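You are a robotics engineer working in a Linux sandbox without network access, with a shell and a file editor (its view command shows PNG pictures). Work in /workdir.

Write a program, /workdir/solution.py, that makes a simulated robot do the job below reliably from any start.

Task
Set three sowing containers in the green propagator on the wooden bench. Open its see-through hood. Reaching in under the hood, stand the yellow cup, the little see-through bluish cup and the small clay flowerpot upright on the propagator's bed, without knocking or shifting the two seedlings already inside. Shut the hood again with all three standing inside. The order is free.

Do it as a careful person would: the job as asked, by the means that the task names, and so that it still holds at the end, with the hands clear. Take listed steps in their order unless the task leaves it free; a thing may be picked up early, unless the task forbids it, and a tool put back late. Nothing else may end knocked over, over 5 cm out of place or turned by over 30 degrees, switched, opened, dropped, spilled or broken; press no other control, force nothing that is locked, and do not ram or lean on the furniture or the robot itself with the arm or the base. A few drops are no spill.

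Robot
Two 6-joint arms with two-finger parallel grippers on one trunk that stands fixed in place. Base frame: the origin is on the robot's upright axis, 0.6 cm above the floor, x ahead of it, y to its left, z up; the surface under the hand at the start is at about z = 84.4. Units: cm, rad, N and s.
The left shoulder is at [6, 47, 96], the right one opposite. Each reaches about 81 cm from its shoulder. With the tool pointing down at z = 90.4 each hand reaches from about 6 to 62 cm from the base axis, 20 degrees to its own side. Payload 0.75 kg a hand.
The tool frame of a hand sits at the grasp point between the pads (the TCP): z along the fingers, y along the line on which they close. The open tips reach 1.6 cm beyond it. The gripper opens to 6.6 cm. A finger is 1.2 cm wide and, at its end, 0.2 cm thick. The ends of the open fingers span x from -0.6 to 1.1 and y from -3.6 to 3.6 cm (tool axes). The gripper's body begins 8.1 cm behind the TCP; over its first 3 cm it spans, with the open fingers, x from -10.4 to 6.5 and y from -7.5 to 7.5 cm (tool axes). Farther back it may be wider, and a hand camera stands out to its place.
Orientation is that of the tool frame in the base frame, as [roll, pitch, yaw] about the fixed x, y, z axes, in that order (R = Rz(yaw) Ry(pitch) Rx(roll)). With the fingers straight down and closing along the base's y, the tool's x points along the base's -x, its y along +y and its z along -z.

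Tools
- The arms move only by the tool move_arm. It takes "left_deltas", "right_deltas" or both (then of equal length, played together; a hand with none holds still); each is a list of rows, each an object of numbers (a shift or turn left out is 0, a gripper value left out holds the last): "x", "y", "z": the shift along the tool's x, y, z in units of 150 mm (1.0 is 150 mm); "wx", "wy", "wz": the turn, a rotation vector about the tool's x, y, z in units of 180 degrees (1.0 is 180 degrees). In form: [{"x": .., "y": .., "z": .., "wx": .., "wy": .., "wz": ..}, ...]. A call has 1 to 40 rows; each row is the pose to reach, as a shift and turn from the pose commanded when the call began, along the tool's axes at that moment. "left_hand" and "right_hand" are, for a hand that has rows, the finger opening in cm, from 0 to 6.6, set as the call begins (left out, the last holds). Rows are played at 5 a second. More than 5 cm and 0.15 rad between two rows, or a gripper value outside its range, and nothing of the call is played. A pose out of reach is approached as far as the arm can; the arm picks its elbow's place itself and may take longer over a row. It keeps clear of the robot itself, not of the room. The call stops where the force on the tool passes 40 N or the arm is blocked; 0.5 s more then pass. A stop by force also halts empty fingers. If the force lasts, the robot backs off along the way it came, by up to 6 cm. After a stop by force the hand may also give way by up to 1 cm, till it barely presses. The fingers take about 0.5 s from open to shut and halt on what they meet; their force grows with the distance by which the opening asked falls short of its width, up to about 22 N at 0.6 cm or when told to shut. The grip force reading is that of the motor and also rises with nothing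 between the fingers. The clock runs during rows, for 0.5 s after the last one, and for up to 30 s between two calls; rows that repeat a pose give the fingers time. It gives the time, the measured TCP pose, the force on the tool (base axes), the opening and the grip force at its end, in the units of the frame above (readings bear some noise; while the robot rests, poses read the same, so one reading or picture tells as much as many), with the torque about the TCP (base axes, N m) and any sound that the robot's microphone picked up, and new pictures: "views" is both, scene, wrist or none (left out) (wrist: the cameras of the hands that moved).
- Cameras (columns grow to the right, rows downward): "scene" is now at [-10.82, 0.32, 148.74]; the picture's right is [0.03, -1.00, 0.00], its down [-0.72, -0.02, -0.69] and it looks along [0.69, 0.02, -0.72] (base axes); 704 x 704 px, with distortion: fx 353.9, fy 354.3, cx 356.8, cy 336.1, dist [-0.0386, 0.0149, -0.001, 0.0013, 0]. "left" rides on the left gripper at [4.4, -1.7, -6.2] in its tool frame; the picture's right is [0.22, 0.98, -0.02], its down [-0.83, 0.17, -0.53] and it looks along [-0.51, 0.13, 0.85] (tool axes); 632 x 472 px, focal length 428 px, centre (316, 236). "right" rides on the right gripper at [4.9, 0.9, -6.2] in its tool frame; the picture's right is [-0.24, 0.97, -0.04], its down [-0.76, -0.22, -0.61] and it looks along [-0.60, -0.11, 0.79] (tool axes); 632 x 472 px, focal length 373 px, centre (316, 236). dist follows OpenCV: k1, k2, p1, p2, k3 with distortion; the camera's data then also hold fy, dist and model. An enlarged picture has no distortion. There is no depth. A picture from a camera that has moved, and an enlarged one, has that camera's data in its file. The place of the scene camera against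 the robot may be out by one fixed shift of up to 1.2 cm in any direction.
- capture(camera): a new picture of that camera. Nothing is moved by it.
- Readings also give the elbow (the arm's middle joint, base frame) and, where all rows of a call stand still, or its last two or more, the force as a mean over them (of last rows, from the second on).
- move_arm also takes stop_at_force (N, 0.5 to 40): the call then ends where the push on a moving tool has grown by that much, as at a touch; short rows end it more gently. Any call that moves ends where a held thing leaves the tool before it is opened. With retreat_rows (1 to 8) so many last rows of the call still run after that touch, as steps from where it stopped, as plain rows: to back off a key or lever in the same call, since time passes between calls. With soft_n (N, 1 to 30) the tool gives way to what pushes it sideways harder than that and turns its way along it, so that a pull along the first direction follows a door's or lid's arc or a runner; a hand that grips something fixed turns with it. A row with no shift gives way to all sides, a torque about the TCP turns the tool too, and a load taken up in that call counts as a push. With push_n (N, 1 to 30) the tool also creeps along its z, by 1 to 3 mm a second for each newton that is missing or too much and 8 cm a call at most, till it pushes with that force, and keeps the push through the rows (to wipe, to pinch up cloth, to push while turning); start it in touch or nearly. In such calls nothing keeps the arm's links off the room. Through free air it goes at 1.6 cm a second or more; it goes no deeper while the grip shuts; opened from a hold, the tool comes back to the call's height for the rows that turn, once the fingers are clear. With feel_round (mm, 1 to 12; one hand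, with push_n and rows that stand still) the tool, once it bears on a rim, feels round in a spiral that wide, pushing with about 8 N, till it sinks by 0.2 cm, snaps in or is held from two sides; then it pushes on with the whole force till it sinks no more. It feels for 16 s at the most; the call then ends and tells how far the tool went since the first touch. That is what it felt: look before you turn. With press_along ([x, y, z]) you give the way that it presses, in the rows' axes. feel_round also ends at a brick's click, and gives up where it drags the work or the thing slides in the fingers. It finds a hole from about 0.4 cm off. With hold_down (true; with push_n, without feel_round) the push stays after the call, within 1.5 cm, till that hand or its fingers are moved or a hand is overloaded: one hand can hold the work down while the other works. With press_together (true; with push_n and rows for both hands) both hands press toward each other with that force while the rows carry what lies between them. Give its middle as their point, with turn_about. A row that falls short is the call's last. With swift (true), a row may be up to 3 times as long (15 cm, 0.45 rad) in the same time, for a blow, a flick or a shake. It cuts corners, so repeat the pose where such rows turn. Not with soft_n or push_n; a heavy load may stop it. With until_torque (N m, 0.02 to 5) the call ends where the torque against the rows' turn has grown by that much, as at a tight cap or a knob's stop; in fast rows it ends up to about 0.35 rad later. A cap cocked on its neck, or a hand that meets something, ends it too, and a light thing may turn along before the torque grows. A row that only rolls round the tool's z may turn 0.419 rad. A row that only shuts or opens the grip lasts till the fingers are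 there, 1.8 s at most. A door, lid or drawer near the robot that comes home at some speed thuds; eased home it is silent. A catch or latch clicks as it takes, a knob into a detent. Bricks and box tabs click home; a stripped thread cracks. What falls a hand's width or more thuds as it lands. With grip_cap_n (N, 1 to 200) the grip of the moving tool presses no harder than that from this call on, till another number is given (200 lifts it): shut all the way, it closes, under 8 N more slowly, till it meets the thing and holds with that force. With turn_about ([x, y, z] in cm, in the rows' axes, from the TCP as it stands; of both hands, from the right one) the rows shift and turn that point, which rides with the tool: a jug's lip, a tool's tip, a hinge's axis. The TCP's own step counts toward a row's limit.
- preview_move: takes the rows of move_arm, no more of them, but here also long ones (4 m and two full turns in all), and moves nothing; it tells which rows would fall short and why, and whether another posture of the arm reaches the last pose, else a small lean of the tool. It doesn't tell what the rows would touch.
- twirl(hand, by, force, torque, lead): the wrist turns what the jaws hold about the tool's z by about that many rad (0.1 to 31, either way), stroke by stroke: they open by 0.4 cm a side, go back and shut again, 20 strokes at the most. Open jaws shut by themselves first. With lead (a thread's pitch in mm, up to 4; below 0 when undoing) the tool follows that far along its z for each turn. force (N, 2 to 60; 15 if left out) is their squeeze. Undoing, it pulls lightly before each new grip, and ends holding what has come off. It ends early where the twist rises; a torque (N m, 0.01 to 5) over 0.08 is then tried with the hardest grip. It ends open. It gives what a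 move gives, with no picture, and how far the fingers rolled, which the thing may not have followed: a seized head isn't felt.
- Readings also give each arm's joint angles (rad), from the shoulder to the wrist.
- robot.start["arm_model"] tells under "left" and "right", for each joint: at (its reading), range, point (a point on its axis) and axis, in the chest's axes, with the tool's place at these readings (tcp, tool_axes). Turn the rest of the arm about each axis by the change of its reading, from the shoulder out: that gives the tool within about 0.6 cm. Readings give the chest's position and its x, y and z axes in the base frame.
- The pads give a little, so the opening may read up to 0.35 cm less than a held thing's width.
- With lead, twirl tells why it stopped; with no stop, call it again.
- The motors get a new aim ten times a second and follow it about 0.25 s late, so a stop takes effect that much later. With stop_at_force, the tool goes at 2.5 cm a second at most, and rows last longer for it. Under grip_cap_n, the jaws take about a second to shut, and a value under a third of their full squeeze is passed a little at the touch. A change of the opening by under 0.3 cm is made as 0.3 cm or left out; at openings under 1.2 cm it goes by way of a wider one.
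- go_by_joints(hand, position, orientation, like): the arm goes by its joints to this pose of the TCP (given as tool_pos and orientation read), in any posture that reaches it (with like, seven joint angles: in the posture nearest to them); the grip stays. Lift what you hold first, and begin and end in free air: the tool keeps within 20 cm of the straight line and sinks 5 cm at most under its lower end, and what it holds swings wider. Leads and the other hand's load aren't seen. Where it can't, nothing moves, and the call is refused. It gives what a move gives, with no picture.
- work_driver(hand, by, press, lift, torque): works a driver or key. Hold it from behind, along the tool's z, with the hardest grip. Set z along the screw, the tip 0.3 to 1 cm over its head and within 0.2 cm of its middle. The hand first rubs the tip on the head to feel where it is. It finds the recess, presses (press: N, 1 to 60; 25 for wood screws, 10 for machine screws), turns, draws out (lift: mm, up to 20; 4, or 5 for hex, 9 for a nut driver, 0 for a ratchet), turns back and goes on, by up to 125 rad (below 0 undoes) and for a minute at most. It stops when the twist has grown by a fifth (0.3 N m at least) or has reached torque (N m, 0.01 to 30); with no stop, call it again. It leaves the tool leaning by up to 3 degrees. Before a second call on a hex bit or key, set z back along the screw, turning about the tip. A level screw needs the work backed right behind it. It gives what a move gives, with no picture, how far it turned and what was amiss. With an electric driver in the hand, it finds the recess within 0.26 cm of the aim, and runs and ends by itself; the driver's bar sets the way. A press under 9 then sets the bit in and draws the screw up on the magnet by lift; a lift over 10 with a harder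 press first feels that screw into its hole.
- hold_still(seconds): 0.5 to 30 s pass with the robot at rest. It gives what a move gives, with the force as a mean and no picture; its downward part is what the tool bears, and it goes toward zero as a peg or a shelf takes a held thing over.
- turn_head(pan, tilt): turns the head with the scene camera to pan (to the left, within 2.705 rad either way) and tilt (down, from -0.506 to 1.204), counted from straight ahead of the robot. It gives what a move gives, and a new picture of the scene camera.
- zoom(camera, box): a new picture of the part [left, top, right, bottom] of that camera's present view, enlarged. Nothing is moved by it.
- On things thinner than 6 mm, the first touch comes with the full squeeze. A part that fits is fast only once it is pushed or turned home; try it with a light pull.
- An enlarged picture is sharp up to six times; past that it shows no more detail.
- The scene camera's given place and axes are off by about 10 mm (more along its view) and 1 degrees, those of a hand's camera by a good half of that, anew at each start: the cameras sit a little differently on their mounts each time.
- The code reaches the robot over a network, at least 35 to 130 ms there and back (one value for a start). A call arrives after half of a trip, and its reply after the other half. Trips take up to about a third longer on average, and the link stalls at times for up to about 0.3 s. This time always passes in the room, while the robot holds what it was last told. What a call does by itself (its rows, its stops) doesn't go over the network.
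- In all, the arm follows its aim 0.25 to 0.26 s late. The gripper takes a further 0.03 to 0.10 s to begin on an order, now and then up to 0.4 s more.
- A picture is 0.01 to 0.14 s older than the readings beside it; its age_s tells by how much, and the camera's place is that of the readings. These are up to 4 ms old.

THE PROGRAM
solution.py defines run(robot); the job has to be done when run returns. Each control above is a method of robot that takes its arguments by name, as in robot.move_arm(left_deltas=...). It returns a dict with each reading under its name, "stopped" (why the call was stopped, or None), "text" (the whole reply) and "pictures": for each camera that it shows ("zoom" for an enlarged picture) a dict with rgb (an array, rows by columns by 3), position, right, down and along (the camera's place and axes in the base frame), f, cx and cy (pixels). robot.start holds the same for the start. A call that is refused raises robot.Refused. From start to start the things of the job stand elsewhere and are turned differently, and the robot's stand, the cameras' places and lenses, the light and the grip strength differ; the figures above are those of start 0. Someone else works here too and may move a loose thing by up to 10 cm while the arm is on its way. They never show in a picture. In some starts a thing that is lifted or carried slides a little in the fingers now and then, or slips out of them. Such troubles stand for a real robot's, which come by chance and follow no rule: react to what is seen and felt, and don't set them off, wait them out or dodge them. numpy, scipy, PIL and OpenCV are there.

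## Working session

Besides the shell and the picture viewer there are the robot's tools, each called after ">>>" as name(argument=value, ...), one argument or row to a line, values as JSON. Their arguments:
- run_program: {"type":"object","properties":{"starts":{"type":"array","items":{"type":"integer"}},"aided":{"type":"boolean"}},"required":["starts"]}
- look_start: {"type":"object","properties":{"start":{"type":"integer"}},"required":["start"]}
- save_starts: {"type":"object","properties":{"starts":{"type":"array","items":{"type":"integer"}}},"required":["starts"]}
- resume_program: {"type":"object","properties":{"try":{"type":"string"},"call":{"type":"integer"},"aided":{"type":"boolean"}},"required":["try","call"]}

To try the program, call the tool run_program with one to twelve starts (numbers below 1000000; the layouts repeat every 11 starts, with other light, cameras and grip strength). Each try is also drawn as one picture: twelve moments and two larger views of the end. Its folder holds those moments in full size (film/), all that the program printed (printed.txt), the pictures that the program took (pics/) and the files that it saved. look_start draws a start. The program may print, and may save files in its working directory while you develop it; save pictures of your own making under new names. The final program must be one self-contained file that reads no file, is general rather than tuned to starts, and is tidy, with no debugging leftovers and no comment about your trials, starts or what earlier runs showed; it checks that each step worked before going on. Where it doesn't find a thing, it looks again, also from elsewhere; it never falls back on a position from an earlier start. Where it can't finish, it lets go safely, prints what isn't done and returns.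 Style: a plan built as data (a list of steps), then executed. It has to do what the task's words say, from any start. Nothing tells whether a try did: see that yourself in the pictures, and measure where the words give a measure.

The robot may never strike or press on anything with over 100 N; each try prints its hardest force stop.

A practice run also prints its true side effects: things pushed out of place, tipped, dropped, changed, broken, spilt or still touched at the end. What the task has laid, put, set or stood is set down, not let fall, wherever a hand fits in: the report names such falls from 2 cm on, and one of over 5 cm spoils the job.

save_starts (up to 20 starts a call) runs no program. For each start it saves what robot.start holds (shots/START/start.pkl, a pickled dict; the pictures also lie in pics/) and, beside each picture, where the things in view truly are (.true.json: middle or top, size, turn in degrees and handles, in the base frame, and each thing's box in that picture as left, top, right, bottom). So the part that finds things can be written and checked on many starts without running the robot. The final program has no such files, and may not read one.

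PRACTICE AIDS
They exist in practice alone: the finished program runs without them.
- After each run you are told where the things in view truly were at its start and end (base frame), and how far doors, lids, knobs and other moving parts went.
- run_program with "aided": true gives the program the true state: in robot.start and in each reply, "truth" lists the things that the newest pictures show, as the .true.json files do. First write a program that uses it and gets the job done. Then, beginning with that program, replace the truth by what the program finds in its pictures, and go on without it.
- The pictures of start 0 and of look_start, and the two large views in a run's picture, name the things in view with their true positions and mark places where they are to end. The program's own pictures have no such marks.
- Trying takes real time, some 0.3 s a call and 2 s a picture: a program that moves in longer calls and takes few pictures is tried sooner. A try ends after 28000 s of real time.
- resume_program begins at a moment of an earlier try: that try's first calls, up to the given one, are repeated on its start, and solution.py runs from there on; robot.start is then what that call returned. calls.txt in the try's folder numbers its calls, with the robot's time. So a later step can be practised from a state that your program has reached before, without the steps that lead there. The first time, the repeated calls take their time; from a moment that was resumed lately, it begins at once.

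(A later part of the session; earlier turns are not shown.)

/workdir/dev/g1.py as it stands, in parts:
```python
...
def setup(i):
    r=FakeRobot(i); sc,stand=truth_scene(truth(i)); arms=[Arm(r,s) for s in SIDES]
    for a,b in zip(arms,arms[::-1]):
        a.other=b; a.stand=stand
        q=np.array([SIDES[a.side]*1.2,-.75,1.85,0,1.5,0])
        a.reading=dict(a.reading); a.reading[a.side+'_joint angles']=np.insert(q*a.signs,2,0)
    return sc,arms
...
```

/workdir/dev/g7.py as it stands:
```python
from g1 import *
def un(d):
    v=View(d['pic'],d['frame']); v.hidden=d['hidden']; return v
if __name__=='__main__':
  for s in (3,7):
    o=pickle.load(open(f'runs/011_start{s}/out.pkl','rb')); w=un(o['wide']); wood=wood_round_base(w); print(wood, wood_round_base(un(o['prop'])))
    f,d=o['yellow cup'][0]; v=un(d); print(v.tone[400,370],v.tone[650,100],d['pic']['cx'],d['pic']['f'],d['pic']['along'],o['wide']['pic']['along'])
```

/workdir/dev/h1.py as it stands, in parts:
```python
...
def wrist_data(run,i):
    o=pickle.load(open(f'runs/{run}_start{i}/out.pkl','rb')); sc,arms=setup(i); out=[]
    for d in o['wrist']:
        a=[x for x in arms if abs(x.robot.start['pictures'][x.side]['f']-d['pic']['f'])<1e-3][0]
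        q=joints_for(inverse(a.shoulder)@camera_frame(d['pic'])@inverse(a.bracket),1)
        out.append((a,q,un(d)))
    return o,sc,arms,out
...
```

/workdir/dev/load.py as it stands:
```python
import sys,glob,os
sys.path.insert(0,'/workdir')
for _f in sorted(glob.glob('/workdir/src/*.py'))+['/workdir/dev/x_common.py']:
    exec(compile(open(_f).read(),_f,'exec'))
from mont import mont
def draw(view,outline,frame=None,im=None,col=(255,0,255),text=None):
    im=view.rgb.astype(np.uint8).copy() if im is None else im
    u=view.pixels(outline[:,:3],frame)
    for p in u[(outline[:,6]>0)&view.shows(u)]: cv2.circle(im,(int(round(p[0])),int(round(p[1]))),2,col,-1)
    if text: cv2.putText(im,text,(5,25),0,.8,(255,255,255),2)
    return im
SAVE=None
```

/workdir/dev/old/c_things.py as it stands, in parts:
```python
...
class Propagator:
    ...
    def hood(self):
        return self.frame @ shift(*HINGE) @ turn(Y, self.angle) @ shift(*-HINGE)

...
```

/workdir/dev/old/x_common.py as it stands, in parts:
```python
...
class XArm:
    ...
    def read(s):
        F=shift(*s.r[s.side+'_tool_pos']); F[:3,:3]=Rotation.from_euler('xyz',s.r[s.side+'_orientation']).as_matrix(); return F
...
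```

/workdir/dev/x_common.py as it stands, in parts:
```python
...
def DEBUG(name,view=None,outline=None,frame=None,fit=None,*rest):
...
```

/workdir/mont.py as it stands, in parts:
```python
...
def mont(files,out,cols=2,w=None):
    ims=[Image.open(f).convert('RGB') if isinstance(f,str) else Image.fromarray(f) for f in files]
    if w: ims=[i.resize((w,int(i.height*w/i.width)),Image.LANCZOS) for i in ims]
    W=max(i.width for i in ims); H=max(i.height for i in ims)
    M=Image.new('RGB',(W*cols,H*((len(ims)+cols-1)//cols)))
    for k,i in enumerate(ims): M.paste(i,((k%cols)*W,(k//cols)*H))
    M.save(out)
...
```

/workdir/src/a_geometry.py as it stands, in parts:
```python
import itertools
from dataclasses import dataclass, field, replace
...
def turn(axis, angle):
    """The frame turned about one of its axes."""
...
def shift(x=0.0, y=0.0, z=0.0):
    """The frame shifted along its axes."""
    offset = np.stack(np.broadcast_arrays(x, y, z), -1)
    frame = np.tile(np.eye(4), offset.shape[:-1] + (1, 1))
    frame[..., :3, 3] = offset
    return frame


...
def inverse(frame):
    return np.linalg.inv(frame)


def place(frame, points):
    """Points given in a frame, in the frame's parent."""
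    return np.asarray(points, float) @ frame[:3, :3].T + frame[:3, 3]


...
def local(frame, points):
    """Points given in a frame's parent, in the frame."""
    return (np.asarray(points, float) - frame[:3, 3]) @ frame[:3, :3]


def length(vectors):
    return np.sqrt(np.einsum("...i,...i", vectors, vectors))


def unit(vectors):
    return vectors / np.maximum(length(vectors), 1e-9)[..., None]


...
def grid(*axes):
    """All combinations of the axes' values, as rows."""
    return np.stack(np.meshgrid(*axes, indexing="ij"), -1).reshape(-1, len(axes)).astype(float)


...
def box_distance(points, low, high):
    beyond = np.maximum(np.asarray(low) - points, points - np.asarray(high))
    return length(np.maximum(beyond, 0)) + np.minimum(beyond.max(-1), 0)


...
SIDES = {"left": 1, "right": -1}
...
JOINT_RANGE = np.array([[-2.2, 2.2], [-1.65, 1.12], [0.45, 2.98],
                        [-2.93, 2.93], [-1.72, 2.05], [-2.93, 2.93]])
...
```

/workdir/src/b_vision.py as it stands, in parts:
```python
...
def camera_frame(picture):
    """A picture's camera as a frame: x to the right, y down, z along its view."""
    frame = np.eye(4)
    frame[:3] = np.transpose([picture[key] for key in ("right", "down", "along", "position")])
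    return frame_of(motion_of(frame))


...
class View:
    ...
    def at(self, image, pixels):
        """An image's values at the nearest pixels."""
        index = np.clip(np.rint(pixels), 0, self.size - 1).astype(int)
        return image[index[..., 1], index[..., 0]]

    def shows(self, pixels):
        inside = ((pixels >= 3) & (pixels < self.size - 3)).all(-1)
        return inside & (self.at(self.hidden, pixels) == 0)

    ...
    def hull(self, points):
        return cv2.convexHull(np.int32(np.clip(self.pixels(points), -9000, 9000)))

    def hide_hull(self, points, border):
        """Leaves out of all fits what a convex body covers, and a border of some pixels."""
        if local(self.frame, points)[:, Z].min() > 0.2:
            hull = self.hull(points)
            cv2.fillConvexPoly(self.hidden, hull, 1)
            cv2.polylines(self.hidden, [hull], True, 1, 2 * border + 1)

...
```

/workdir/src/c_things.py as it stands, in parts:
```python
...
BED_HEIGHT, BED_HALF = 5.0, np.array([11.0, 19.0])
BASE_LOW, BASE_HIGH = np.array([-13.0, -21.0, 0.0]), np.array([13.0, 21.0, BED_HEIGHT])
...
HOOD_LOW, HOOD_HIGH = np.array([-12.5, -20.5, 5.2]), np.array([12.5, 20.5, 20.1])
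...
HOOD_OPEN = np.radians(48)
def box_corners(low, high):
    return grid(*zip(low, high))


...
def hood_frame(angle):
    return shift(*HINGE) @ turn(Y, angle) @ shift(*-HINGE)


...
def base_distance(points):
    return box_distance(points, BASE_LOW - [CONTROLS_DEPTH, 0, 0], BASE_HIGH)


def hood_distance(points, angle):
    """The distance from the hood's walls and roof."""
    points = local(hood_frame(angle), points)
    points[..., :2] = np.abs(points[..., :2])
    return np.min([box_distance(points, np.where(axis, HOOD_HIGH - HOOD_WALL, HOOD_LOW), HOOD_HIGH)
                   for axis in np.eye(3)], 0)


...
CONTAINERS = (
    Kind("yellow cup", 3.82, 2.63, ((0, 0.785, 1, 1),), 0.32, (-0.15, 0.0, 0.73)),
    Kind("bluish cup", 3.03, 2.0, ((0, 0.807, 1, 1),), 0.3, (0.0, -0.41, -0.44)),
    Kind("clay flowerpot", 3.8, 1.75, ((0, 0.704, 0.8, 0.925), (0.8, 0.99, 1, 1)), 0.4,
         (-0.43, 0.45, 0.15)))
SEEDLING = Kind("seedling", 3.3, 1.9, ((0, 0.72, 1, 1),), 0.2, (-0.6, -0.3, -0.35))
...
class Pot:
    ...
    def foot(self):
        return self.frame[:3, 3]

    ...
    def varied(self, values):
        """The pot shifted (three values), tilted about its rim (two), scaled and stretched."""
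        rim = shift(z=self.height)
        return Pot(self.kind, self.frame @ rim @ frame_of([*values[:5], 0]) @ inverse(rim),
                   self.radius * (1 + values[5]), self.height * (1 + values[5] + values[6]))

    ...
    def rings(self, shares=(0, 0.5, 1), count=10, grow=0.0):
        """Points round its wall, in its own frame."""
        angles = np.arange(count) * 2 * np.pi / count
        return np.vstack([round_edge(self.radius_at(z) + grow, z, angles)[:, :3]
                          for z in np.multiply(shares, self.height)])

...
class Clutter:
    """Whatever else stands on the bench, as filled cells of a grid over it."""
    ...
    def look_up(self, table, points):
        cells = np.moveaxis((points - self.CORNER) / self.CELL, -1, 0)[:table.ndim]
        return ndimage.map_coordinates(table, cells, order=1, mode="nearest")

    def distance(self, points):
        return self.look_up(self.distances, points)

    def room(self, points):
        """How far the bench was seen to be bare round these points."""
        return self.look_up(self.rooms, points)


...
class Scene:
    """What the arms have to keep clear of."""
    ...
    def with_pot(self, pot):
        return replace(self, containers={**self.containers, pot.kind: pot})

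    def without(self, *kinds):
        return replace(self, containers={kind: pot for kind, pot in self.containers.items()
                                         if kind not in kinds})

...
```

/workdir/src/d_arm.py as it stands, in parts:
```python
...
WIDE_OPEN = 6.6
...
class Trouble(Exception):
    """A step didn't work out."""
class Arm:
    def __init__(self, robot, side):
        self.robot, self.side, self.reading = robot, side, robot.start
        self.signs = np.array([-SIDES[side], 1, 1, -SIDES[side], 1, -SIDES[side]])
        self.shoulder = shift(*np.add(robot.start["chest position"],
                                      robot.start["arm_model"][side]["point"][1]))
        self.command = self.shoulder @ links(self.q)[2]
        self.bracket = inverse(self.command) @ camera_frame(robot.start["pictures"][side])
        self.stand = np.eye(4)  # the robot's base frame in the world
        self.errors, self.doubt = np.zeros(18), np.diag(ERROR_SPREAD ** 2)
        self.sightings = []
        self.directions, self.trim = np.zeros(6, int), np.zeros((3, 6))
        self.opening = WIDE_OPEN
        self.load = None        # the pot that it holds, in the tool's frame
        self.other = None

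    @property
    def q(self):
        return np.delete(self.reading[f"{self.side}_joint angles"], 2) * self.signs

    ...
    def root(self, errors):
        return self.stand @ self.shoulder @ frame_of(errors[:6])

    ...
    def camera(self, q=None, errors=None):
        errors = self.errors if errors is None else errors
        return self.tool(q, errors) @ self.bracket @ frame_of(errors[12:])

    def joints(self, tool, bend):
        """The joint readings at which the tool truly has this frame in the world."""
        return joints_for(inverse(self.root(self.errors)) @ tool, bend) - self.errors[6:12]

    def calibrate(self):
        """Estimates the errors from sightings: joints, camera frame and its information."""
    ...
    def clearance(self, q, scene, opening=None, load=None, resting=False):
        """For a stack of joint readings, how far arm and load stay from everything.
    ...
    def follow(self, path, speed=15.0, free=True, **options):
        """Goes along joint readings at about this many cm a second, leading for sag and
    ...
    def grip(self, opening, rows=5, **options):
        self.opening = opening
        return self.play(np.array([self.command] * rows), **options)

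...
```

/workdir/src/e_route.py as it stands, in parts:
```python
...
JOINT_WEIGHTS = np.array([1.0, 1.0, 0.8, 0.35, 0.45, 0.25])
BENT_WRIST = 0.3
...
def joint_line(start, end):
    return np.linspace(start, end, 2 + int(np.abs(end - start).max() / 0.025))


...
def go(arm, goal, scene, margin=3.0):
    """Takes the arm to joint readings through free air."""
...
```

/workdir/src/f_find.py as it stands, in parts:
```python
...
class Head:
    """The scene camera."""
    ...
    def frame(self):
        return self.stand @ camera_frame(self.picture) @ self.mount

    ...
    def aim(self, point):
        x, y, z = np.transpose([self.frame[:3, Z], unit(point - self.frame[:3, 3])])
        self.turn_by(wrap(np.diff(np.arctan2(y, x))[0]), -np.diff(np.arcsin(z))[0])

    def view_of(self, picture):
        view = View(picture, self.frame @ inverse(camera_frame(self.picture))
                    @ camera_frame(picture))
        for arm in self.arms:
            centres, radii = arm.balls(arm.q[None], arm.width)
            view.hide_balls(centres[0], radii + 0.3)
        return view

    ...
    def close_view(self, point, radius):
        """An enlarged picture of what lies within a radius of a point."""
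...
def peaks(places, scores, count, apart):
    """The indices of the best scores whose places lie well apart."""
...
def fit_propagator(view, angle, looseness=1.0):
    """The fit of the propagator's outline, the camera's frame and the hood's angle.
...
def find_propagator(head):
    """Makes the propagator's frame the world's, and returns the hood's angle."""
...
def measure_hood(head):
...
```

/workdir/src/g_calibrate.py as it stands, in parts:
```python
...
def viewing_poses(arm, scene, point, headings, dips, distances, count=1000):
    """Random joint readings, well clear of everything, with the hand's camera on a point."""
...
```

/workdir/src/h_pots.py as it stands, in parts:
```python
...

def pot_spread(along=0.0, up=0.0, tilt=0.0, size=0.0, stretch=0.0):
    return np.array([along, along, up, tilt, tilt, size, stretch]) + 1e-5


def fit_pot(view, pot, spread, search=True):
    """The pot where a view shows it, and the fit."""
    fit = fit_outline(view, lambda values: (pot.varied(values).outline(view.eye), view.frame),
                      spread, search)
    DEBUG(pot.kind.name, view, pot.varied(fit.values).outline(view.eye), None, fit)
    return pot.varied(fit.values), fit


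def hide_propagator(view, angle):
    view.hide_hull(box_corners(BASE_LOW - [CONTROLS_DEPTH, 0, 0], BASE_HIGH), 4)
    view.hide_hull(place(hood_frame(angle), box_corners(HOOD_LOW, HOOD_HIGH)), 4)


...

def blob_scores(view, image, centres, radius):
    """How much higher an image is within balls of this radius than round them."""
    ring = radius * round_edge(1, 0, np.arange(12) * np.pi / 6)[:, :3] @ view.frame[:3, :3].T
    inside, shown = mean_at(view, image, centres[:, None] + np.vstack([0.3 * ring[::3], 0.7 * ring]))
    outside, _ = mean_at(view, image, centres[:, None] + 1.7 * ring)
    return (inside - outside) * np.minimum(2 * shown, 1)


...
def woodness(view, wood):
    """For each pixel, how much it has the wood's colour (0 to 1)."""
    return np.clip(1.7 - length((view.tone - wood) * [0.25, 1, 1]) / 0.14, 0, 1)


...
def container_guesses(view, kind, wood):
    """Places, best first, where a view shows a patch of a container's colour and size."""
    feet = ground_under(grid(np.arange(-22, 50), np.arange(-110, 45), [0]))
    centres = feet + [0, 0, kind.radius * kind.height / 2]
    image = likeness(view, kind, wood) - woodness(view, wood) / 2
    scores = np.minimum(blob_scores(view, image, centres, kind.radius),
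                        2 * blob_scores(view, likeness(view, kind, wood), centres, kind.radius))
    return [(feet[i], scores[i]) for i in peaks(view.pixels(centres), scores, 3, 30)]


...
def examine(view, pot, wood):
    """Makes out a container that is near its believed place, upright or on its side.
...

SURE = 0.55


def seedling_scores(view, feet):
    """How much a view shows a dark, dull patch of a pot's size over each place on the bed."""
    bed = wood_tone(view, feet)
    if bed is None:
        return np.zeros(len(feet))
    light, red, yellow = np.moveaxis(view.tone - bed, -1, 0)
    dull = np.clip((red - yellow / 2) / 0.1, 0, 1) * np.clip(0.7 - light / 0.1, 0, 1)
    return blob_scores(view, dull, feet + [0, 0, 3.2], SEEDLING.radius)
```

View /workdir/pics/m.png

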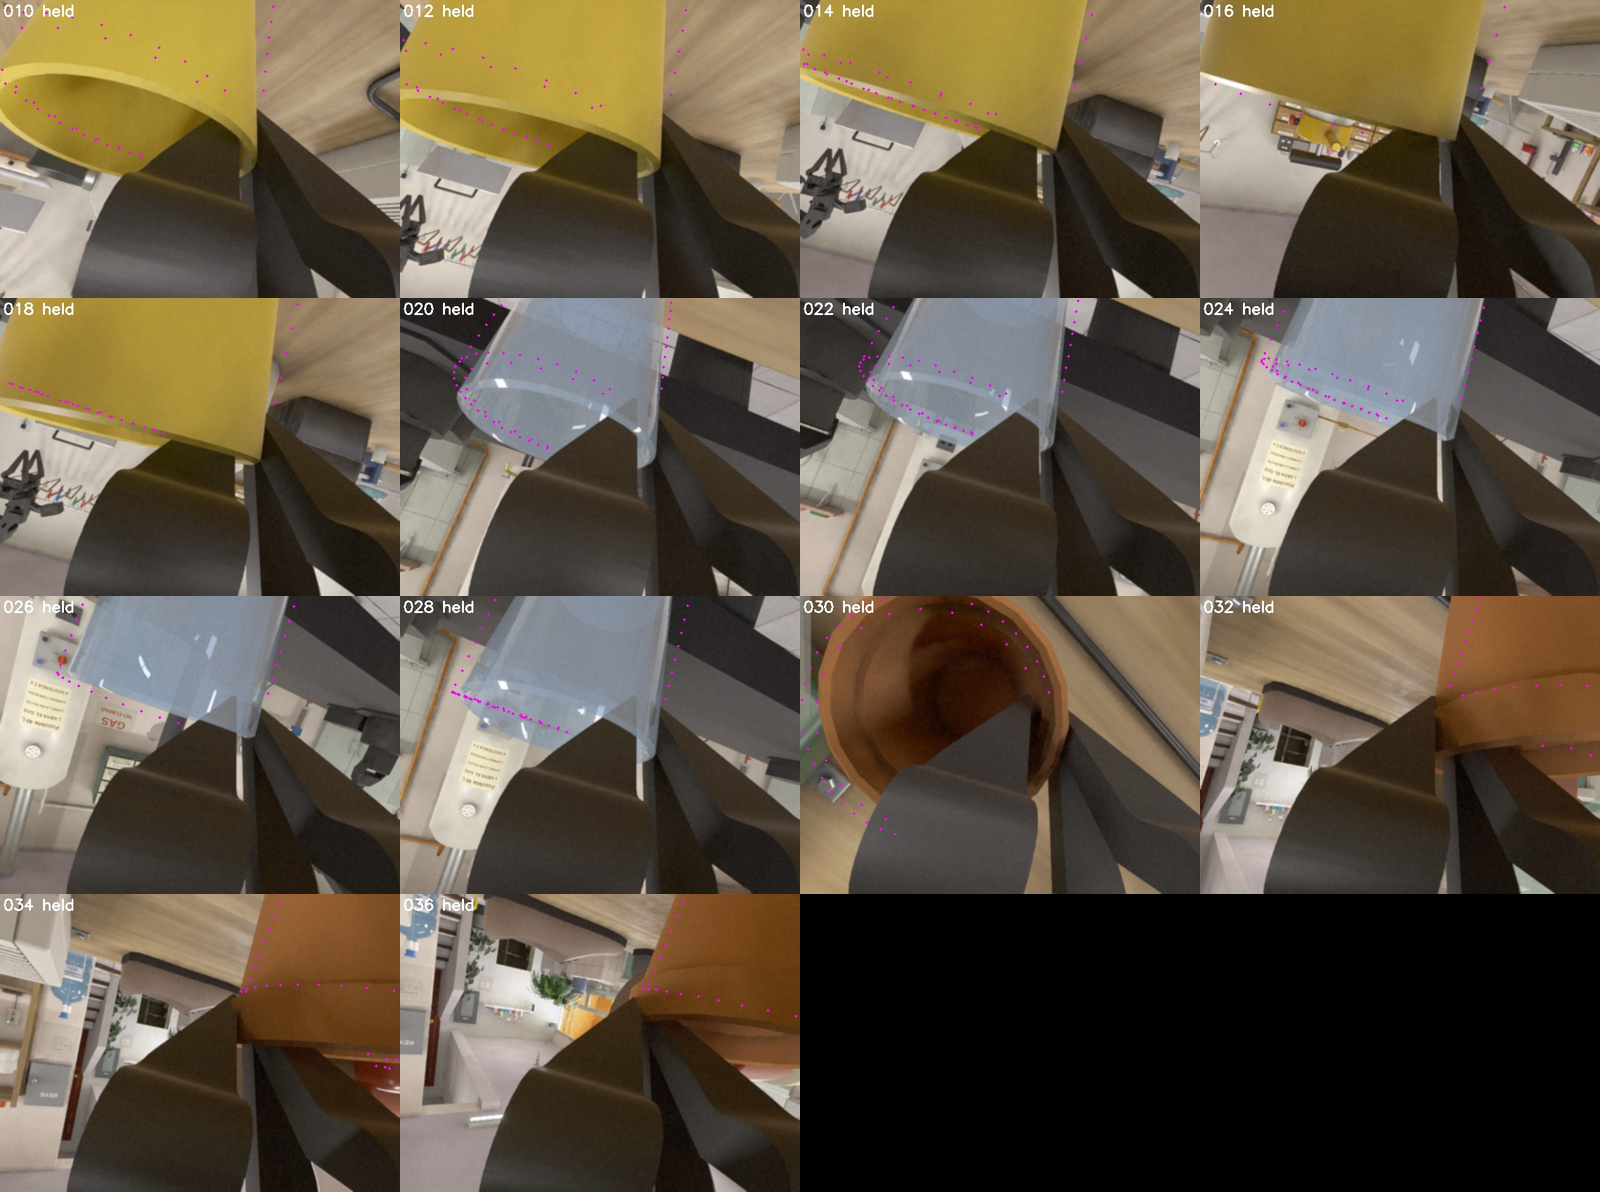

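```bash
cd /workdir && python3 - <<'EOF'
import re
s=open('src/h_pots.py').read()
a=s.index('def hide_propagator'); b=s.index('def blob_scores')
s=s[:a]+'''def without_propagator(view, hood_angle):
    """A copy of a view in which the propagator is left out."""
    view = copy.copy(view)
    view.hidden = view.hidden.copy()
    view.hide_hull(box_corners(BASE_LOW, BASE_HIGH), 2)
    view.hide_hull(place(hood_frame(hood_angle), box_corners(HOOD_LOW, HOOD_HIGH)), 2)
    return view


def usual_tone(view, points):
    pixels = view.pixels(points)
    tones = view.at(view.tone, pixels[view.shows(pixels)])
    return np.median(tones, 0) if len(tones) > 60 else None


def wood_tone(view, hood_angle):
    """The tone of the bench's wood round the propagator; None where too little shows."""
    return usual_tone(without_propagator(view, hood_angle),
                      grid(np.arange(-18, 22, 1.5), np.arange(-70, 30, 1.5), [0]))


'''+s[b:]
a=s.index('SURE = 0.55')
s=s[:a]+'''def seedling_scores(view, feet):
    """How much a view shows a dark, dull patch of a pot's size over each place on the bed."""
    bed = usual_tone(view, feet)
    if bed is None:
        return np.zeros(len(feet))
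    light, red, yellow = np.moveaxis(view.tone - bed, -1, 0)
    dull = np.clip((red - yellow / 2) / 0.1, 0, 1) * np.clip(0.7 - light / 0.1, 0, 1)
    return blob_scores(view, dull, feet + [0, 0, 3.2], SEEDLING.radius)


def map_clutter(views, scene):
    """Carves the space over the bench: where a view shows wood, nothing is before it."""
    centres = Clutter.centres()
    free = np.zeros(Clutter.SHAPE, bool)
    for view in views:
        wood = wood_tone(view, scene.hood_angle)
        if wood is None:
            continue
        view = without_propagator(view, scene.hood_angle)
        bench = np.uint8(woodness(view, wood) > 0.5)
        for pot in scene.containers.values():
            if local(view.frame, pot.middle)[Z] > 10:
                cv2.fillConvexPoly(bench, view.hull(place(pot.frame, pot.rings((-0.1, 1.15), grow=1.2))), 1)
        bench = cv2.morphologyEx(bench, cv2.MORPH_OPEN, np.ones((5, 5), np.uint8))
        pixels, rays = view.pixels(centres), centres - view.eye
        downward = -rays[..., Z] > 0.35 * length(rays)
        free |= downward & view.shows(pixels) & (view.at(bench, pixels) > 0)
    bare = free[..., 0]
    standing = ~bare & (np.cumsum(bare, X) > 1) & (base_distance(centres[:, :, 0]) > 2.5)
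    standing = ndimage.binary_opening(standing, np.ones((2, 2)))
    columns = standing[..., None] & (np.cumsum(free, Z) == 0)
    overhangs = ndimage.maximum_filter(columns, (9, 9, 1)) & (base_distance(centres * [1, 1, 0]) > 2.5)
    return Clutter(overhangs & ~free, ndimage.binary_closing(bare, np.ones((2, 2))) | bare)


'''
s=s.replace('def pot_spread','SURE = 0.55\n\n\ndef pot_spread')
open('src/h_pots.py','w').write(s)
s=open('src/a_geometry.py').read().replace('import itertools','import copy\nimport itertools'); open('src/a_geometry.py','w').write(s)
EOF
cat > dev/h3.py <<'EOF'
from h1 import *
C=pickle.load(open('dev/cal_truth.pkl','rb')); ims=[]
def clutter_image(c,sc):
    H=np.where(c.filled.any(2),(c.filled*np.arange(1,33)).max(2)*1.5,0); L=np.where(c.filled.any(2),c.filled.argmax(2)*1.5,0)
    im=np.dstack([H*5,L*10,c.bare*120]).clip(0,255).astype(np.uint8); im=cv2.resize(im,None,fx=5,fy=5,interpolation=0)
    P=lambda p:(int((p[1]+150)/1.5*5+2),int((p[0]+30)/1.5*5+2))
    cv2.rectangle(im,P((-13,-21)),P((13,21)),(255,255,255),1)
    for p in list(sc.containers.values())+list(sc.seedlings): cv2.circle(im,P(p.foot),int(p.radius/1.5*5),(255,255,255),1)
    return im[::-1,::-1].copy()
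if __name__=='__main__':
  for run,i in (('013',1),('011',3),('011',7)):
    o,sc,arms,W=wrist_data(run,i)
    for a in arms:
        for c in C:
            if c[:3]==(run,i,a.side): a.errors=c[3]
    for a,q,v in W: v.frame=a.camera(q)
    wide=un(o['wide']); prop=un(o['prop'])
    if run=='011':
        for v in (wide,prop): v.frame=arms[0].stand@camera_frame(o['wide']['pic'])
        prop.frame=arms[0].stand@camera_frame(o['prop']['pic']); f0=prop.frame.copy()
        for _ in range(2): fit,prop.frame,_a=fit_propagator(prop,sc.hood_angle)
        wide.frame=prop.frame@inverse(f0)@wide.frame; print(fit.support)
    V=[v for a,q,v in W]; t0=time.time()
    ims.append(clutter_image(map_clutter([wide],sc.without(*CONTAINERS)),sc)); ims.append(clutter_image(map_clutter([wide]+V,sc),sc)); print(time.time()-t0)
    feet=grid(np.arange(-9,9.1,.5),np.arange(-17,17.1,.5),[5.])
    for name,vs in (('zoom',[prop]),('all',V+[prop])):
        S=np.mean([seedling_scores(v,feet) for v in vs],0)
        print(i,name,[(feet[j,:2],round(float(S[j]),2)) for j in peaks(feet,S,3,5.5)])
    print('  true',[(p.foot[:2],p.radius,p.height) for p in sc.seedlings])
    for p in sc.seedlings:
        R=[fit_pot(v,SEEDLING.standing(p.foot+[.4,-.4,0]),pot_spread(.6,size=.06)) for v in V[:6]+[prop]]
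        print('   ',[(list(map(float,(r.foot-p.foot)[:2].round(1))),round(float(r.radius-p.radius),1),round(float(f.support),2)) for r,f in R])
  mont(ims,'pics/m.png',2)
EOF
python3 dev/h3.py 2>&1 | sed 's/array//g'
```

```text
0.545367956161499
1 zoom [(([-4.,  4.]), 0.84), (([-4. , 14.5]), 0.79), (([-6.5, -1. ]), 0.46)]
1 all [(([-3.,  4.]), 0.57), (([-4. , 15.5]), 0.52), (([-2.5, -1.5]), 0.14)]
  true [(([-3.46, 16.02]), 3.4, 6.6), (([-2.98,  4.37]), 3.4, 6.6)]
    [([0.1, 0.1], -0.0, 0.53), ([0.1, 0.1], -0.0, 0.61), ([0.0, 0.3], -0.0, 0.61), ([0.1, 0.2], -0.0, 0.65), ([0.0, 0.2], -0.0, 0.67), ([0.1, -0.1], -0.0, 0.58), ([-0.0, 0.1], -0.0, 0.69)]
    [([0.0, 0.0], -0.0, 0.56), ([-0.0, 0.1], -0.0, 0.53), ([-0.0, 0.2], 0.0, 0.66), ([-0.0, 0.0], -0.1, 0.59), ([-0.1, 0.1], -0.0, 0.56), ([0.0, -0.1], -0.0, 0.68), ([-0.1, 0.1], -0.0, 0.63)]
0.7034509503119515
0.45493340492248535
3 zoom [(([-2.5, 10. ]), 0.99), (([ 0. , -1.5]), 0.96), (([ 1. , 14.5]), 0.68)]
3 all [(([ 1.5, -0.5]), 0.54), (([-1.5, 11. ]), 0.43), (([ 7., -1.]), 0.18)]
  true [(([-1.34, 10.85]), 3.1, 6.3), (([ 1.56, -0.21]), 3.1, 6.3)]
    [([0.4, -0.4], 0.2, 0.0), ([0.1, 0.7], 0.0, 0.75), ([0.5, 0.0], 0.1, 0.5), ([0.1, 0.2], 0.1, 0.57), ([0.4, 0.0], 0.0, 0.57), ([0.2, -0.6], 0.1, 0.17), ([0.3, 0.6], 0.0, 0.7)]
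    [([0.4, 0.2], 0.0, 0.61), ([0.2, 0.4], 0.0, 0.59), ([0.5, -0.3], 0.0, 0.54), ([0.2, -0.1], 0.1, 0.55), ([0.3, -0.1], 0.1, 0.52), ([0.6, -0.1], 0.0, 0.53), ([0.2, 0.3], -0.0, 0.61)]
0.7143043908481986
0.7213563919067383
7 zoom [(([-0.5, 10. ]), 0.61), (([ 0. , -3.5]), 0.59), (([-5.5, -5. ]), 0.31)]
7 all [(([ 1. , 11.5]), 0.44), (([ 1., -3.]), 0.42), (([-3. ,  7.5]), 0.1)]
  true [(([ 1.42, 11.13]), 3.5, 6.2), (([ 1.45, -2.95]), 3.5, 6.2)]
    [([-0.1, 0.0], -0.2, 0.33), ([-0.3, 0.0], -0.1, 0.63), ([-0.3, 0.3], -0.1, 0.5), ([-0.1, 0.1], -0.1, 0.49), ([-0.2, 0.3], -0.1, 0.59), ([-0.3, 0.4], -0.1, 0.6), ([-0.5, -0.1], -0.1, 0.48)]
    [([-0.1, 0.2], -0.1, 0.37), ([-0.3, 0.1], -0.1, 0.58), ([-0.3, 0.3], -0.1, 0.49), ([0.1, -0.1], 0.0, 0.56), ([-0.1, 0.0], -0.2, 0.65), ([-0.3, 0.3], -0.2, 0.72), ([-0.3, -0.0], -0.1, 0.49)]
```

View /workdir/pics/m.png

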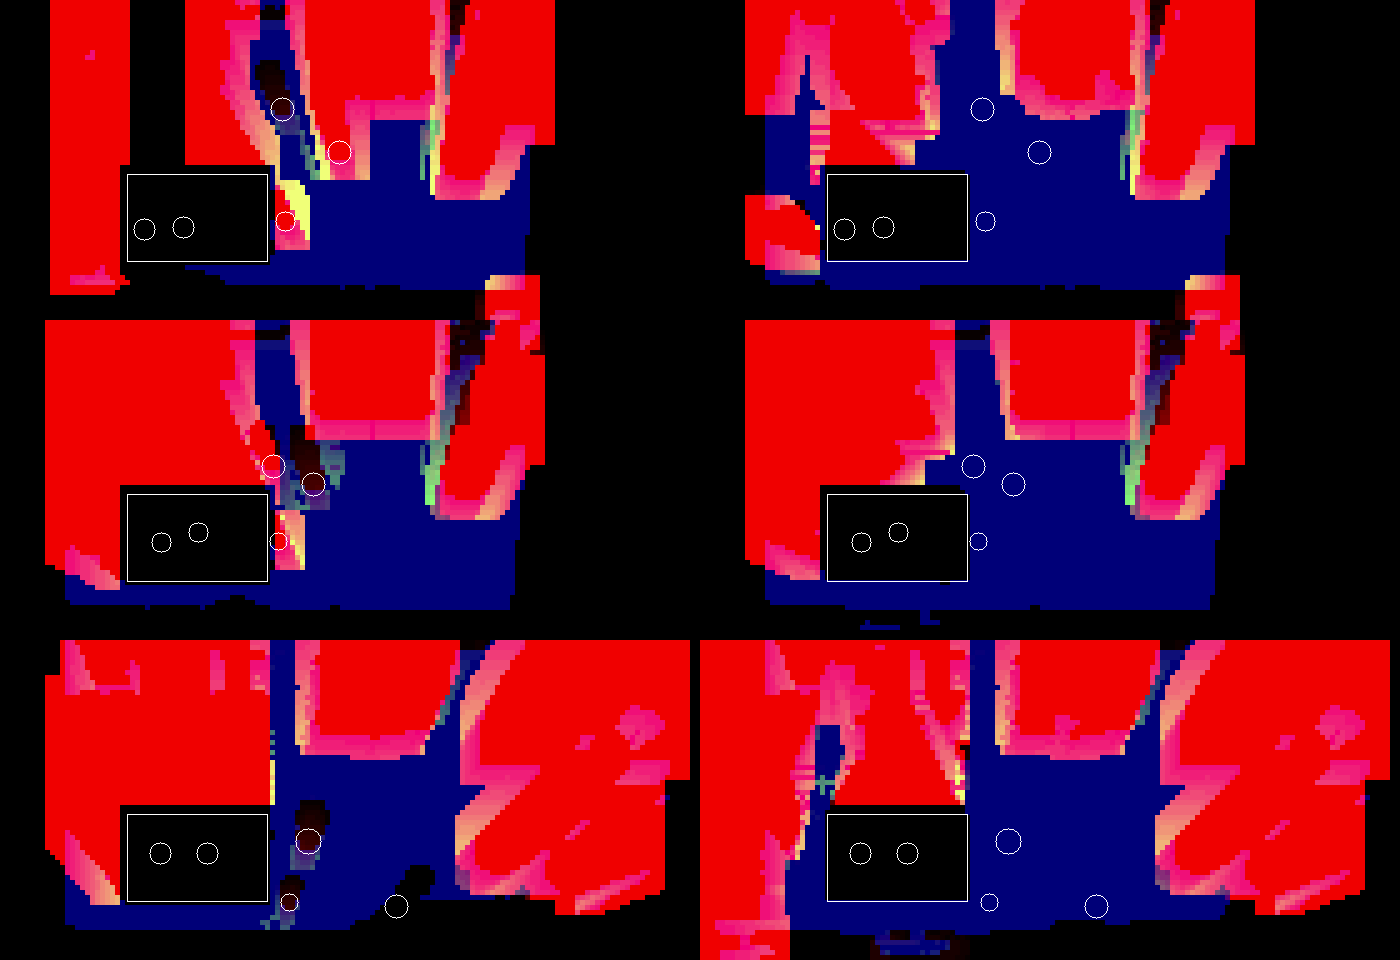

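```bash
cd /workdir && python3 - <<'EOF'
s=open('src/h_pots.py').read()
a=s.index('def map_clutter')
s=s[:a]+'''def seedlings_in(views):
    """The two seedlings' pots, from several views of the bed."""
    feet = grid(np.arange(-9, 9.1, 0.5), np.arange(-17, 17.1, 0.5), [BED_HEIGHT])
    scores = np.mean([seedling_scores(view, feet) for view in views], 0)
    seedlings = []
    for index in peaks(feet, scores, 2, 5.5):
        guess = SEEDLING.standing(feet[index])
        fits = [fit_pot(view, guess, pot_spread(0.6, size=0.05))[1] for view in views]
        values = [fit.values for fit in fits if fit.support > 0.42 and fit.visible > 0.6]
        if scores[index] < 0.15 or len(values) < 2:
            raise Trouble("the seedlings can't be made out")
        seedlings.append(guess.varied(np.median(values, 0)))
    return tuple(seedlings)


def seen_through(view, scene, points):
    """Whether a view shows the bench, or a container on it, behind each point."""
    wood = wood_tone(view, scene.hood_angle)
    if wood is None:
        return np.zeros(points.shape[:-1], bool)
    view = without_propagator(view, scene.hood_angle)
    bench = np.uint8(woodness(view, wood) > 0.5)
    for pot in scene.containers.values():
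        if local(view.frame, pot.middle)[Z] > 10:
            wall = place(pot.frame, pot.rings((-0.1, 1.15), grow=1.2))
            cv2.fillConvexPoly(bench, view.hull(wall), 1)
    bench = cv2.morphologyEx(bench, cv2.MORPH_OPEN, np.ones((5, 5), np.uint8))
    pixels, rays = view.pixels(points), points - view.eye
    return (-rays[..., Z] > 0.35 * length(rays)) & view.shows(pixels) & (view.at(bench, pixels) > 0)


def map_clutter(views, scene):
    """What stands where no wood shows, as high and as overhanging as the views allow."""
    centres = Clutter.centres()
    free = np.any([seen_through(view, scene, centres) for view in views], 0)
    patches, _ = ndimage.label(ndimage.binary_closing(free[..., 0], np.ones((2, 2))))
    bare = patches == 1 + np.argmax(np.bincount(patches.ravel(), minlength=2)[1:])
    beside = base_distance(centres[:, :, 0]) > 2.5
    standing = ndimage.binary_opening(~bare & (np.cumsum(bare, X) > 2) & beside, np.ones((2, 2)))
    columns = standing[..., None] & (np.cumsum(free, Z) == 0)
    return Clutter(ndimage.maximum_filter(columns, (9, 9, 1)) & beside[..., None] & ~free, bare)


'''
s=s.replace("    DEBUG(pot.kind.name, view,","    DEBUG(pot.kind.name, view if pot.kind != SEEDLING else Ellipsis,")
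open('src/h_pots.py','w').write(s)
s=open('src/c_things.py').read()
s=s.replace('''        return self.look_up(self.distances, points)
''','''        outside = box_distance(points, self.CORNER, self.CORNER + self.CELL * np.array(self.SHAPE))
        return np.hypot(self.look_up(self.distances, points), np.maximum(outside, 0))
''')
open('src/c_things.py','w').write(s)
s=open('src/d_arm.py').read()
s=s.replace('''        self.other = None
''','''        self.wood = None        # the bench's tone in its camera, once it is calibrated
        self.other = None
''')
open('src/d_arm.py','w').write(s)
EOF
cat > src/i_survey.py <<'EOF'
# --------------------------------------------------------------------------------------
# Steps that look: what is known about the job, and how it is found out
# --------------------------------------------------------------------------------------

RAISED = np.array([0, -0.6, 1.35, 0, 1.9, 0])
PARKED = np.array([1.75, 0.15, 1.3, 0, 1.7, 0])


class Job:
    """The robot, and all that it has found out."""

    def __init__(self, robot):
        self.arms = left, right = Arm(robot, "left"), Arm(robot, "right")
        left.other, right.other = right, left
        self.head = Head(robot, self.arms)
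        self.scene = None
        self.views = []  # of the bench, before anything was moved

    @property
    def ready_arms(self):
        return [arm for arm in self.arms if arm.wood is not None]

    def note(self, **changes):
        self.scene = replace(self.scene, **changes)


def parking_joints(arm):
    return PARKED * [SIDES[arm.side], 1, 1, 1, 1, 1]


def swing_arms_aside(job):
    """Raises the arms and swings them out of the head's view, away from the bench."""
    for arm in job.arms:
        parked = parking_joints(arm)
        stops = [arm.q, RAISED, np.r_[parked[0], RAISED[1:]], parked]
        if np.abs(arm.q - parked).max() > 0.1:
            arm.follow(np.vstack([joint_line(a, b) for a, b in zip(stops, stops[1:])]), 20.0)


def park(job, *arms):
    for arm in arms:
        if np.abs(arm.q - parking_joints(arm)).max() > 0.1:
            go(arm, parking_joints(arm), job.scene, 4.0)


def locate_propagator(job):
    scene = Scene(find_propagator(job.head))
    for y in (-60, -20):
        job.head.aim(np.array([0, y, 0]))
        job.views.append(job.head.view_of(job.head.picture))
    job.scene = replace(scene, clutter=map_clutter(job.views, scene))


def calibrate_arms(job):
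    """Calibrates both arms, and finds the seedlings in the same pictures."""
    looks = []
    for arm in job.arms:
        views = calibrate(arm, job.scene)
        DEBUG('calibrated', arm.side, arm.errors, len(arm.sightings))
        park(job, arm)
        tones = [wood_tone(view, job.scene.hood_angle) for view in views]
        tones = [tone for tone in tones if tone is not None]
        arm.wood = np.median(tones, 0) if tones else None
        looks += views
    if not job.ready_arms:
        raise Trouble("the hands' cameras don't make out the propagator")
    job.views += looks
    nearest = sorted(looks, key=lambda view: length(view.eye))[:8]
    job.note(seedlings=seedlings_in(nearest + [job.head.close_view(np.array([0, 0, 8]), 24)]))
    DEBUG('seedlings', [(p.foot, round(p.radius, 2)) for p in job.scene.seedlings])


def overlook(job, point):
    """A view of a point on the bench from the nearer hand, or None if it can't get one."""
    for arm in sorted(job.ready_arms, key=lambda arm: length(arm.root(arm.errors)[:3, 3] - point)):
        poses = viewing_poses(arm, job.scene, point, (-np.pi, np.pi), (0.7, 1.25), (26, 40))
        eyes = arm.camera(poses)[:, :3, 3]
        sight = point + (eyes - point) * np.linspace(0.1, 0.6, 6)[:, None, None]
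        behind_hood = box_distance(local(hood_frame(job.scene.hood_angle), sight),
                                   HOOD_LOW, HOOD_HIGH).min(0, initial=9) < 2
        costs = (behind_hood - unit(eyes - point)[:, Z]
                 + 0.1 * length((poses - arm.q) * JOINT_WEIGHTS))
        if len(poses):
            park(job, arm.other)
            go(arm, poses[np.argmin(costs)], job.scene, 5.0)
            arm.grip(WIDE_OPEN, 2)
            return arm.view()
    return None


def make_out(job, view, wood, guess):
    """Notes a container if a view shows it near the guess; tells whether it does."""
    sureness, pot = examine(view, guess, wood)
    DEBUG('examined', pot, round(sureness, 2))
    if sureness > SURE:
        job.scene = job.scene.with_pot(pot)
    return sureness > SURE


def find_container(job, kind):
    """Looks where it was last seen, then all over, then from the hands."""
    head, known = job.head, job.scene.containers.get(kind)
    places = [np.array([5.0, y, 0.0]) for y in (-30, -60, 0)]
    for point in [known.foot] * bool(known) + places:
        head.aim(point)
        view = head.view_of(head.picture)
        wood = wood_tone(view, job.scene.hood_angle)
        if wood is None:
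            continue
        guesses = [known] * bool(known) + container_guesses(view, kind, wood)
        if any(make_out(job, head.close_view(guess.middle, 11), wood, guess) for guess in guesses):
            return
    for point in [known.foot] * bool(known) + places:
        view = overlook(job, point)
        wood = view and wood_tone(view, job.scene.hood_angle)
        if wood is not None and any(make_out(job, view, wood, guess)
                                    for guess in container_guesses(view, kind, wood)):
            return
    raise Trouble(f"the {kind.name} is nowhere to be seen")


def look_round_containers(job):
    """Finds out how much room there is round the containers."""
    views = [overlook(job, pot.middle) for pot in
             sorted(job.scene.containers.values(), key=lambda pot: pot.foot[Y])]
    job.views += [view for view in views if view]
    job.note(clutter=map_clutter(job.views, job.scene))
    DEBUG('clutter', job.scene)
    park(job, *job.arms)


def look_at_hood(job):
    job.head.aim(np.array([0, -10, 5]))
    job.note(hood_angle=measure_hood(job.head))
    DEBUG('hood', round(np.degrees(job.scene.hood_angle), 1))


EOF
cat > src/j_choose.py <<'EOF'
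# --------------------------------------------------------------------------------------
# Choosing grips and places. A container is pinched by its wall, one finger inside, with
# the hand leaning back so that it passes under the open hood.
# --------------------------------------------------------------------------------------

PINCH_OPENING, BACK_OFF, LIFT = 3.0, 6.5, 2.2
FINGER_TIP = np.array([0.25, 0.0, 1.6])
TIP_HALF_WIDTH, FINGER_TAPER = 0.55, 0.3
HEADINGS = np.radians(np.arange(-180, 180, 15))
PINCHES = list(itertools.product((1, -1), np.radians([15, 25, 33, 41, 49, 58]), (0, np.pi)))
RELAY_COST = 12.0


@dataclass
class Move:
    """A way to take a pot and stand it on a spot."""
    cost: float
    arm: Arm
    spot: np.ndarray
    grasp: np.ndarray  # the tool's frame in the pot's


def pinch_depth(pot, lean):
    """How far below the rim a leaning fingertip fits, with the finger clear of the wall."""
    chord = 1.2 * (pot.radius - pot.kind.wall) - 2 * TIP_HALF_WIDTH * np.cos(lean)
    return np.clip(chord / np.tan(lean + FINGER_TAPER) - TIP_HALF_WIDTH * np.sin(lean), 0.6, 2.2)


def pinch_frame(pot, side, lean, roll):
    """The tool's frame, in the pot's, with the fingers on either side of the wall."""
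    depth = pinch_depth(pot, lean)
    ahead = 0.3 * min((depth + TIP_HALF_WIDTH * np.sin(lean)) * np.tan(lean + FINGER_TAPER),
                      pot.radius)
    z0, r0, z1, r1 = pot.kind.profile[-1]
    taper = np.arctan2((r1 - r0) * pot.radius, (z1 - z0) * pot.height)
    return (shift(0, side * (pot.radius - pot.kind.wall / 2 - 0.1), pot.height)
            @ turn(X, -side * taper) @ shift(ahead, 0, -depth) @ turn(Y, np.pi - lean)
            @ turn(Z, roll) @ shift(*-FINGER_TIP))


def tightness(gap, ample=3.5, least=0.5):
    """What a narrow gap costs."""
    return np.where(gap > least, np.maximum(ample - gap, 0) ** 2, np.inf)


def posture_cost(q):
    """What it costs to come near a straight wrist or a joint's end."""
    spare = np.minimum(q - JOINT_RANGE[:, 0], JOINT_RANGE[:, 1] - q).min(-1)
    return 20 * tightness(q[..., 4], 0.6, BENT_WRIST) + 50 * tightness(spare, 0.25, 0.04)


def holding_cost(arm, tools, scene):
    """What it costs to have the hand at tool frames, lifted and backed off; and the joints."""
    flat = tools.reshape(-1, 4, 4)
    costs = np.zeros(len(flat))
    for frames in (flat, shift(z=LIFT) @ flat, flat @ shift(z=-BACK_OFF)):
        left = np.isfinite(costs)
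        q = arm.joints(frames[left], 1)
        costs[left] = np.maximum(costs[left], posture_cost(q)
                                 + tightness(arm.clearance(q, scene, PINCH_OPENING)))
    return costs.reshape(tools.shape[:-2]), np.nan_to_num(arm.joints(tools, 1))


def turning_cost(start, end):
    """What a carry costs; the wrist can't roll past its end with the pot upright."""
    change = np.abs(end - start)
    return 0.5 * length(change * JOINT_WEIGHTS) + np.where(change.max(-1) < 3.0, 0, np.inf)


def moves_to(arms, pot, spots, scene):
    """For each spot, the best move of a pot to it, and what setting it down alone costs."""
    scene = scene.without(pot.kind)
    moves = [Move(np.inf, None, spot, None) for spot in spots]
    setting = np.full(len(spots), np.inf)
    for arm, (side, lean, roll) in itertools.product(arms, PINCHES):
        grasps = turn(Z, HEADINGS) @ pinch_frame(pot, side, lean, roll)
        taking, here = holding_cost(arm, pot.frame @ grasps, scene)
        leaving, there = holding_cost(arm, shift(*spots.T)[:, None] @ grasps, scene)
        leaving += 2 * (2.2 - pinch_depth(pot, lean)) ** 2 + 30 * max(lean - 0.87, 0)
        setting = np.minimum(setting, leaving.min(1))
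        costs = (leaving[..., None] + turning_cost(here, there[:, :, None])).min(1) + taking
        for index in np.flatnonzero(costs.min(1) < [move.cost for move in moves]):
            best = np.argmin(costs[index])
            moves[index] = Move(costs[index, best], arm, spots[index], grasps[best])
    return moves, setting


def gap_to_hood(pot, spots):
    """How near the swinging hood comes to the pot on each spot."""
    wall = spots[:, None] + pot.rings(count=16)
    return np.min([hood_distance(wall, a).min(1) for a in np.linspace(0, HOOD_OPEN, 25)], 0)


def gap_to_pots(pot, spots, others):
    return np.min([np.full(len(spots), 99.0)]
                  + [length((spots - other.middle)[:, :2]) - pot.radius - other.radius
                     - np.sin(other.tilt) * other.height / 4 for other in others], 0)


def is_set(pot):
    """Whether a pot stands upright on the bed, where the hood can be shut over it."""
    return (pot.tilt < 0.15 and abs(pot.foot[Z] - BED_HEIGHT) < 1
            and (np.abs(pot.foot[:2]) + pot.foot_radius < BED_HALF + 0.3).all()
            and gap_to_hood(pot, pot.foot[None])[0] > 0.3)


def bed_spots(pot, scene):
    """The spots on the bed where a pot has room, and what their narrowness costs."""
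    spots = grid(np.arange(-7, 7.1, 1.25), np.arange(-15, 15.1, 1.5), [BED_HEIGHT])
    others = [*scene.seedlings, *scene.without(pot.kind).containers.values()]
    costs = (2 * tightness(gap_to_hood(pot, spots), 2.5, 0.8)
             + 1.5 * tightness(gap_to_pots(pot, spots, others), least=0.8))
    return spots[np.isfinite(costs)], costs[np.isfinite(costs)]


def is_open_to_front(pot, spot, scene):
    """Whether a pot fits between the others on its way from the bed's front to a spot."""
    xs, ys = np.arange(-22, 8, 0.5), np.arange(-17, 17.1, 0.5)
    places = grid(xs, ys, [BED_HEIGHT])
    others = [*scene.seedlings, *scene.without(pot.kind).containers.values()]
    lanes, _ = ndimage.label((gap_to_pots(pot, places, others) > 0.7).reshape(len(xs), len(ys)))
    lane = lanes.flat[np.argmin(length(places - spot))]
    return lane > 0 and lane in lanes[0]


def arrangements(arms, pots, scene, count=14):
    """Promising ways to share out the bed: each is one spot for each pot."""
    choices, total = [], 0
    for axis, pot in enumerate(pots):
        spots, costs = bed_spots(pot, scene)
        moves, setting = moves_to(arms, pot, spots, scene.without(*[pot.kind for pot in pots]))
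        costs = costs + np.minimum([move.cost for move in moves], setting + RELAY_COST)
        usable = np.isfinite(costs)
        if not usable.any():
            raise Trouble(f"there is no place within reach for the {pot.kind.name}")
        shape = np.where(np.arange(len(pots)) == axis, -1, 1)
        choices.append(spots[usable].reshape(*shape, 3))
        total = total + costs[usable].reshape(shape)
    for (a, here), (b, there) in itertools.combinations(zip(pots, choices), 2):
        total = total + 0.6 * tightness(length(here - there) - a.radius - b.radius, 4.5, 0.9)
    for _ in range(count):
        best = np.unravel_index(np.argmin(total), total.shape)
        if not np.isfinite(total[best]):
            return
        spots = [choice.reshape(-1, 3)[index] for choice, index in zip(choices, best)]
        yield total[best], spots
        total[sum(length(choice - spot) for choice, spot in zip(choices, spots)) < 7] = np.inf


def choose_moves(arms, pots, scene):
    """The pots in the best order, each with its move to the bed.

    A move has no arm where the pot must first be stood somewhere handier.
    """
    def worked_out(order, spots, known):
        state = scene
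        for done, index in enumerate(order):
            pot, spot = pots[index], spots[index]
            key = index, frozenset(order[:done])
            if key not in known:
                (move,), (setting,) = moves_to(arms, pot, spot[None], state)
                if setting + RELAY_COST < move.cost:
                    move = Move(setting + RELAY_COST, None, spot, None)
                move.cost += 0 if is_open_to_front(pot, spot, state) else 50
                known[key] = move
            yield pot, known[key]
            state = state.with_pot(pot.at(shift(*spot)))

    best, lowest = None, np.inf
    for rough_cost, spots in arrangements(arms, pots, scene):
        known = {}
        for order in itertools.permutations(range(len(pots))):
            moves = list(worked_out(order, spots, known))
            cost = rough_cost + sum(move.cost + 0.02 * rank * move.spot[X]
                                    for rank, (_, move) in enumerate(moves))
            if cost < lowest:
                best, lowest = moves, cost
    if best is None:
        raise Trouble("the containers don't all fit where the hands reach")
    return best


def choose_relay(arms, pot, bed_spot, now, then):
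    """The move to the bench that suits best now, and the move from there to the bed then."""
    spots = grid(np.arange(-14, 24, 4), np.arange(-80, 50, 4), [0])
    others = now.without(pot.kind).containers.values()
    spots = spots[(now.clutter.room(spots) > pot.radius + 3)
                  & (base_distance(spots) > pot.radius + 4) & (gap_to_pots(pot, spots, others) > 5)]
    firsts, _ = moves_to(arms, pot, spots, now)
    seconds, _ = moves_to(arms, pot.at(shift(*bed_spot)), spots, then)
    if not len(spots):
        raise Trouble(f"there is no room on the bench for the {pot.kind.name}")
    first, second = min(zip(firsts, seconds), key=lambda pair: pair[0].cost + pair[1].cost)
    return first, replace(second, spot=bed_spot)


EOF
python3 - <<'EOF'
s=open('/workdir/src/h_pots.py').read()
s=s.replace("    return [(feet[i], scores[i]) for i in peaks(view.pixels(centres), scores, 3, 30)]","    return [kind.standing(feet[i]) for i in peaks(view.pixels(centres), scores, 3, 30)\n            if scores[i] > 0.2]")
s=s.replace('"""Places, best first, where a view shows a patch of a container\'s colour and size."""','"""Pots, best first, where a view shows a patch of a container\'s colour and size."""')
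open('/workdir/src/h_pots.py','w').write(s)
EOF
cat > dev/h4.py <<'EOF'
from g1 import *
def parked(i):
    sc,arms=setup(i)
    for a in arms: a.reading[a.side+'_joint angles']=np.insert(parking_joints(a)*a.signs,2,0)
    return sc,arms
def desc(m,pot):
    if m.arm is None: return 'RELAY %.1f %s'%(m.cost,m.spot[:2])
    return '%s %.1f %s lean %.0f flip %d'%(m.arm.side[0],m.cost,m.spot[:2],np.degrees(np.arccos(-m.grasp[2,2])),m.grasp[2,0]>0)
if __name__=='__main__':
  for i in map(int,sys.argv[1:]):
    sc,arms=parked(i); op=replace(sc,hood_angle=HOOD_OPEN); t0=time.time()
    try: M=choose_moves(arms,list(sc.containers.values()),op)
    except Trouble as e: print(i,e); continue
    print(i,'%.0fs'%(time.time()-t0),[p.foot[:2] for p in sc.seedlings])
    for p,m in M:
        print('    ',p.kind.name[:6],p.foot[:2],desc(m,p))
        if m.arm is None:
            for now in (sc,op): print('        ',[desc(x,p) for x in choose_relay(arms,p,m.spot,now,op)])
EOF
python3 dev/h4.py 0 1 2 3 4 5 6 7 8 9 10 2>&1 | sed 's/array//g'
```

```text
Still running in the background as job /tmp/bash_jobs.1000/9a75cab498bd (pid 3927).
```

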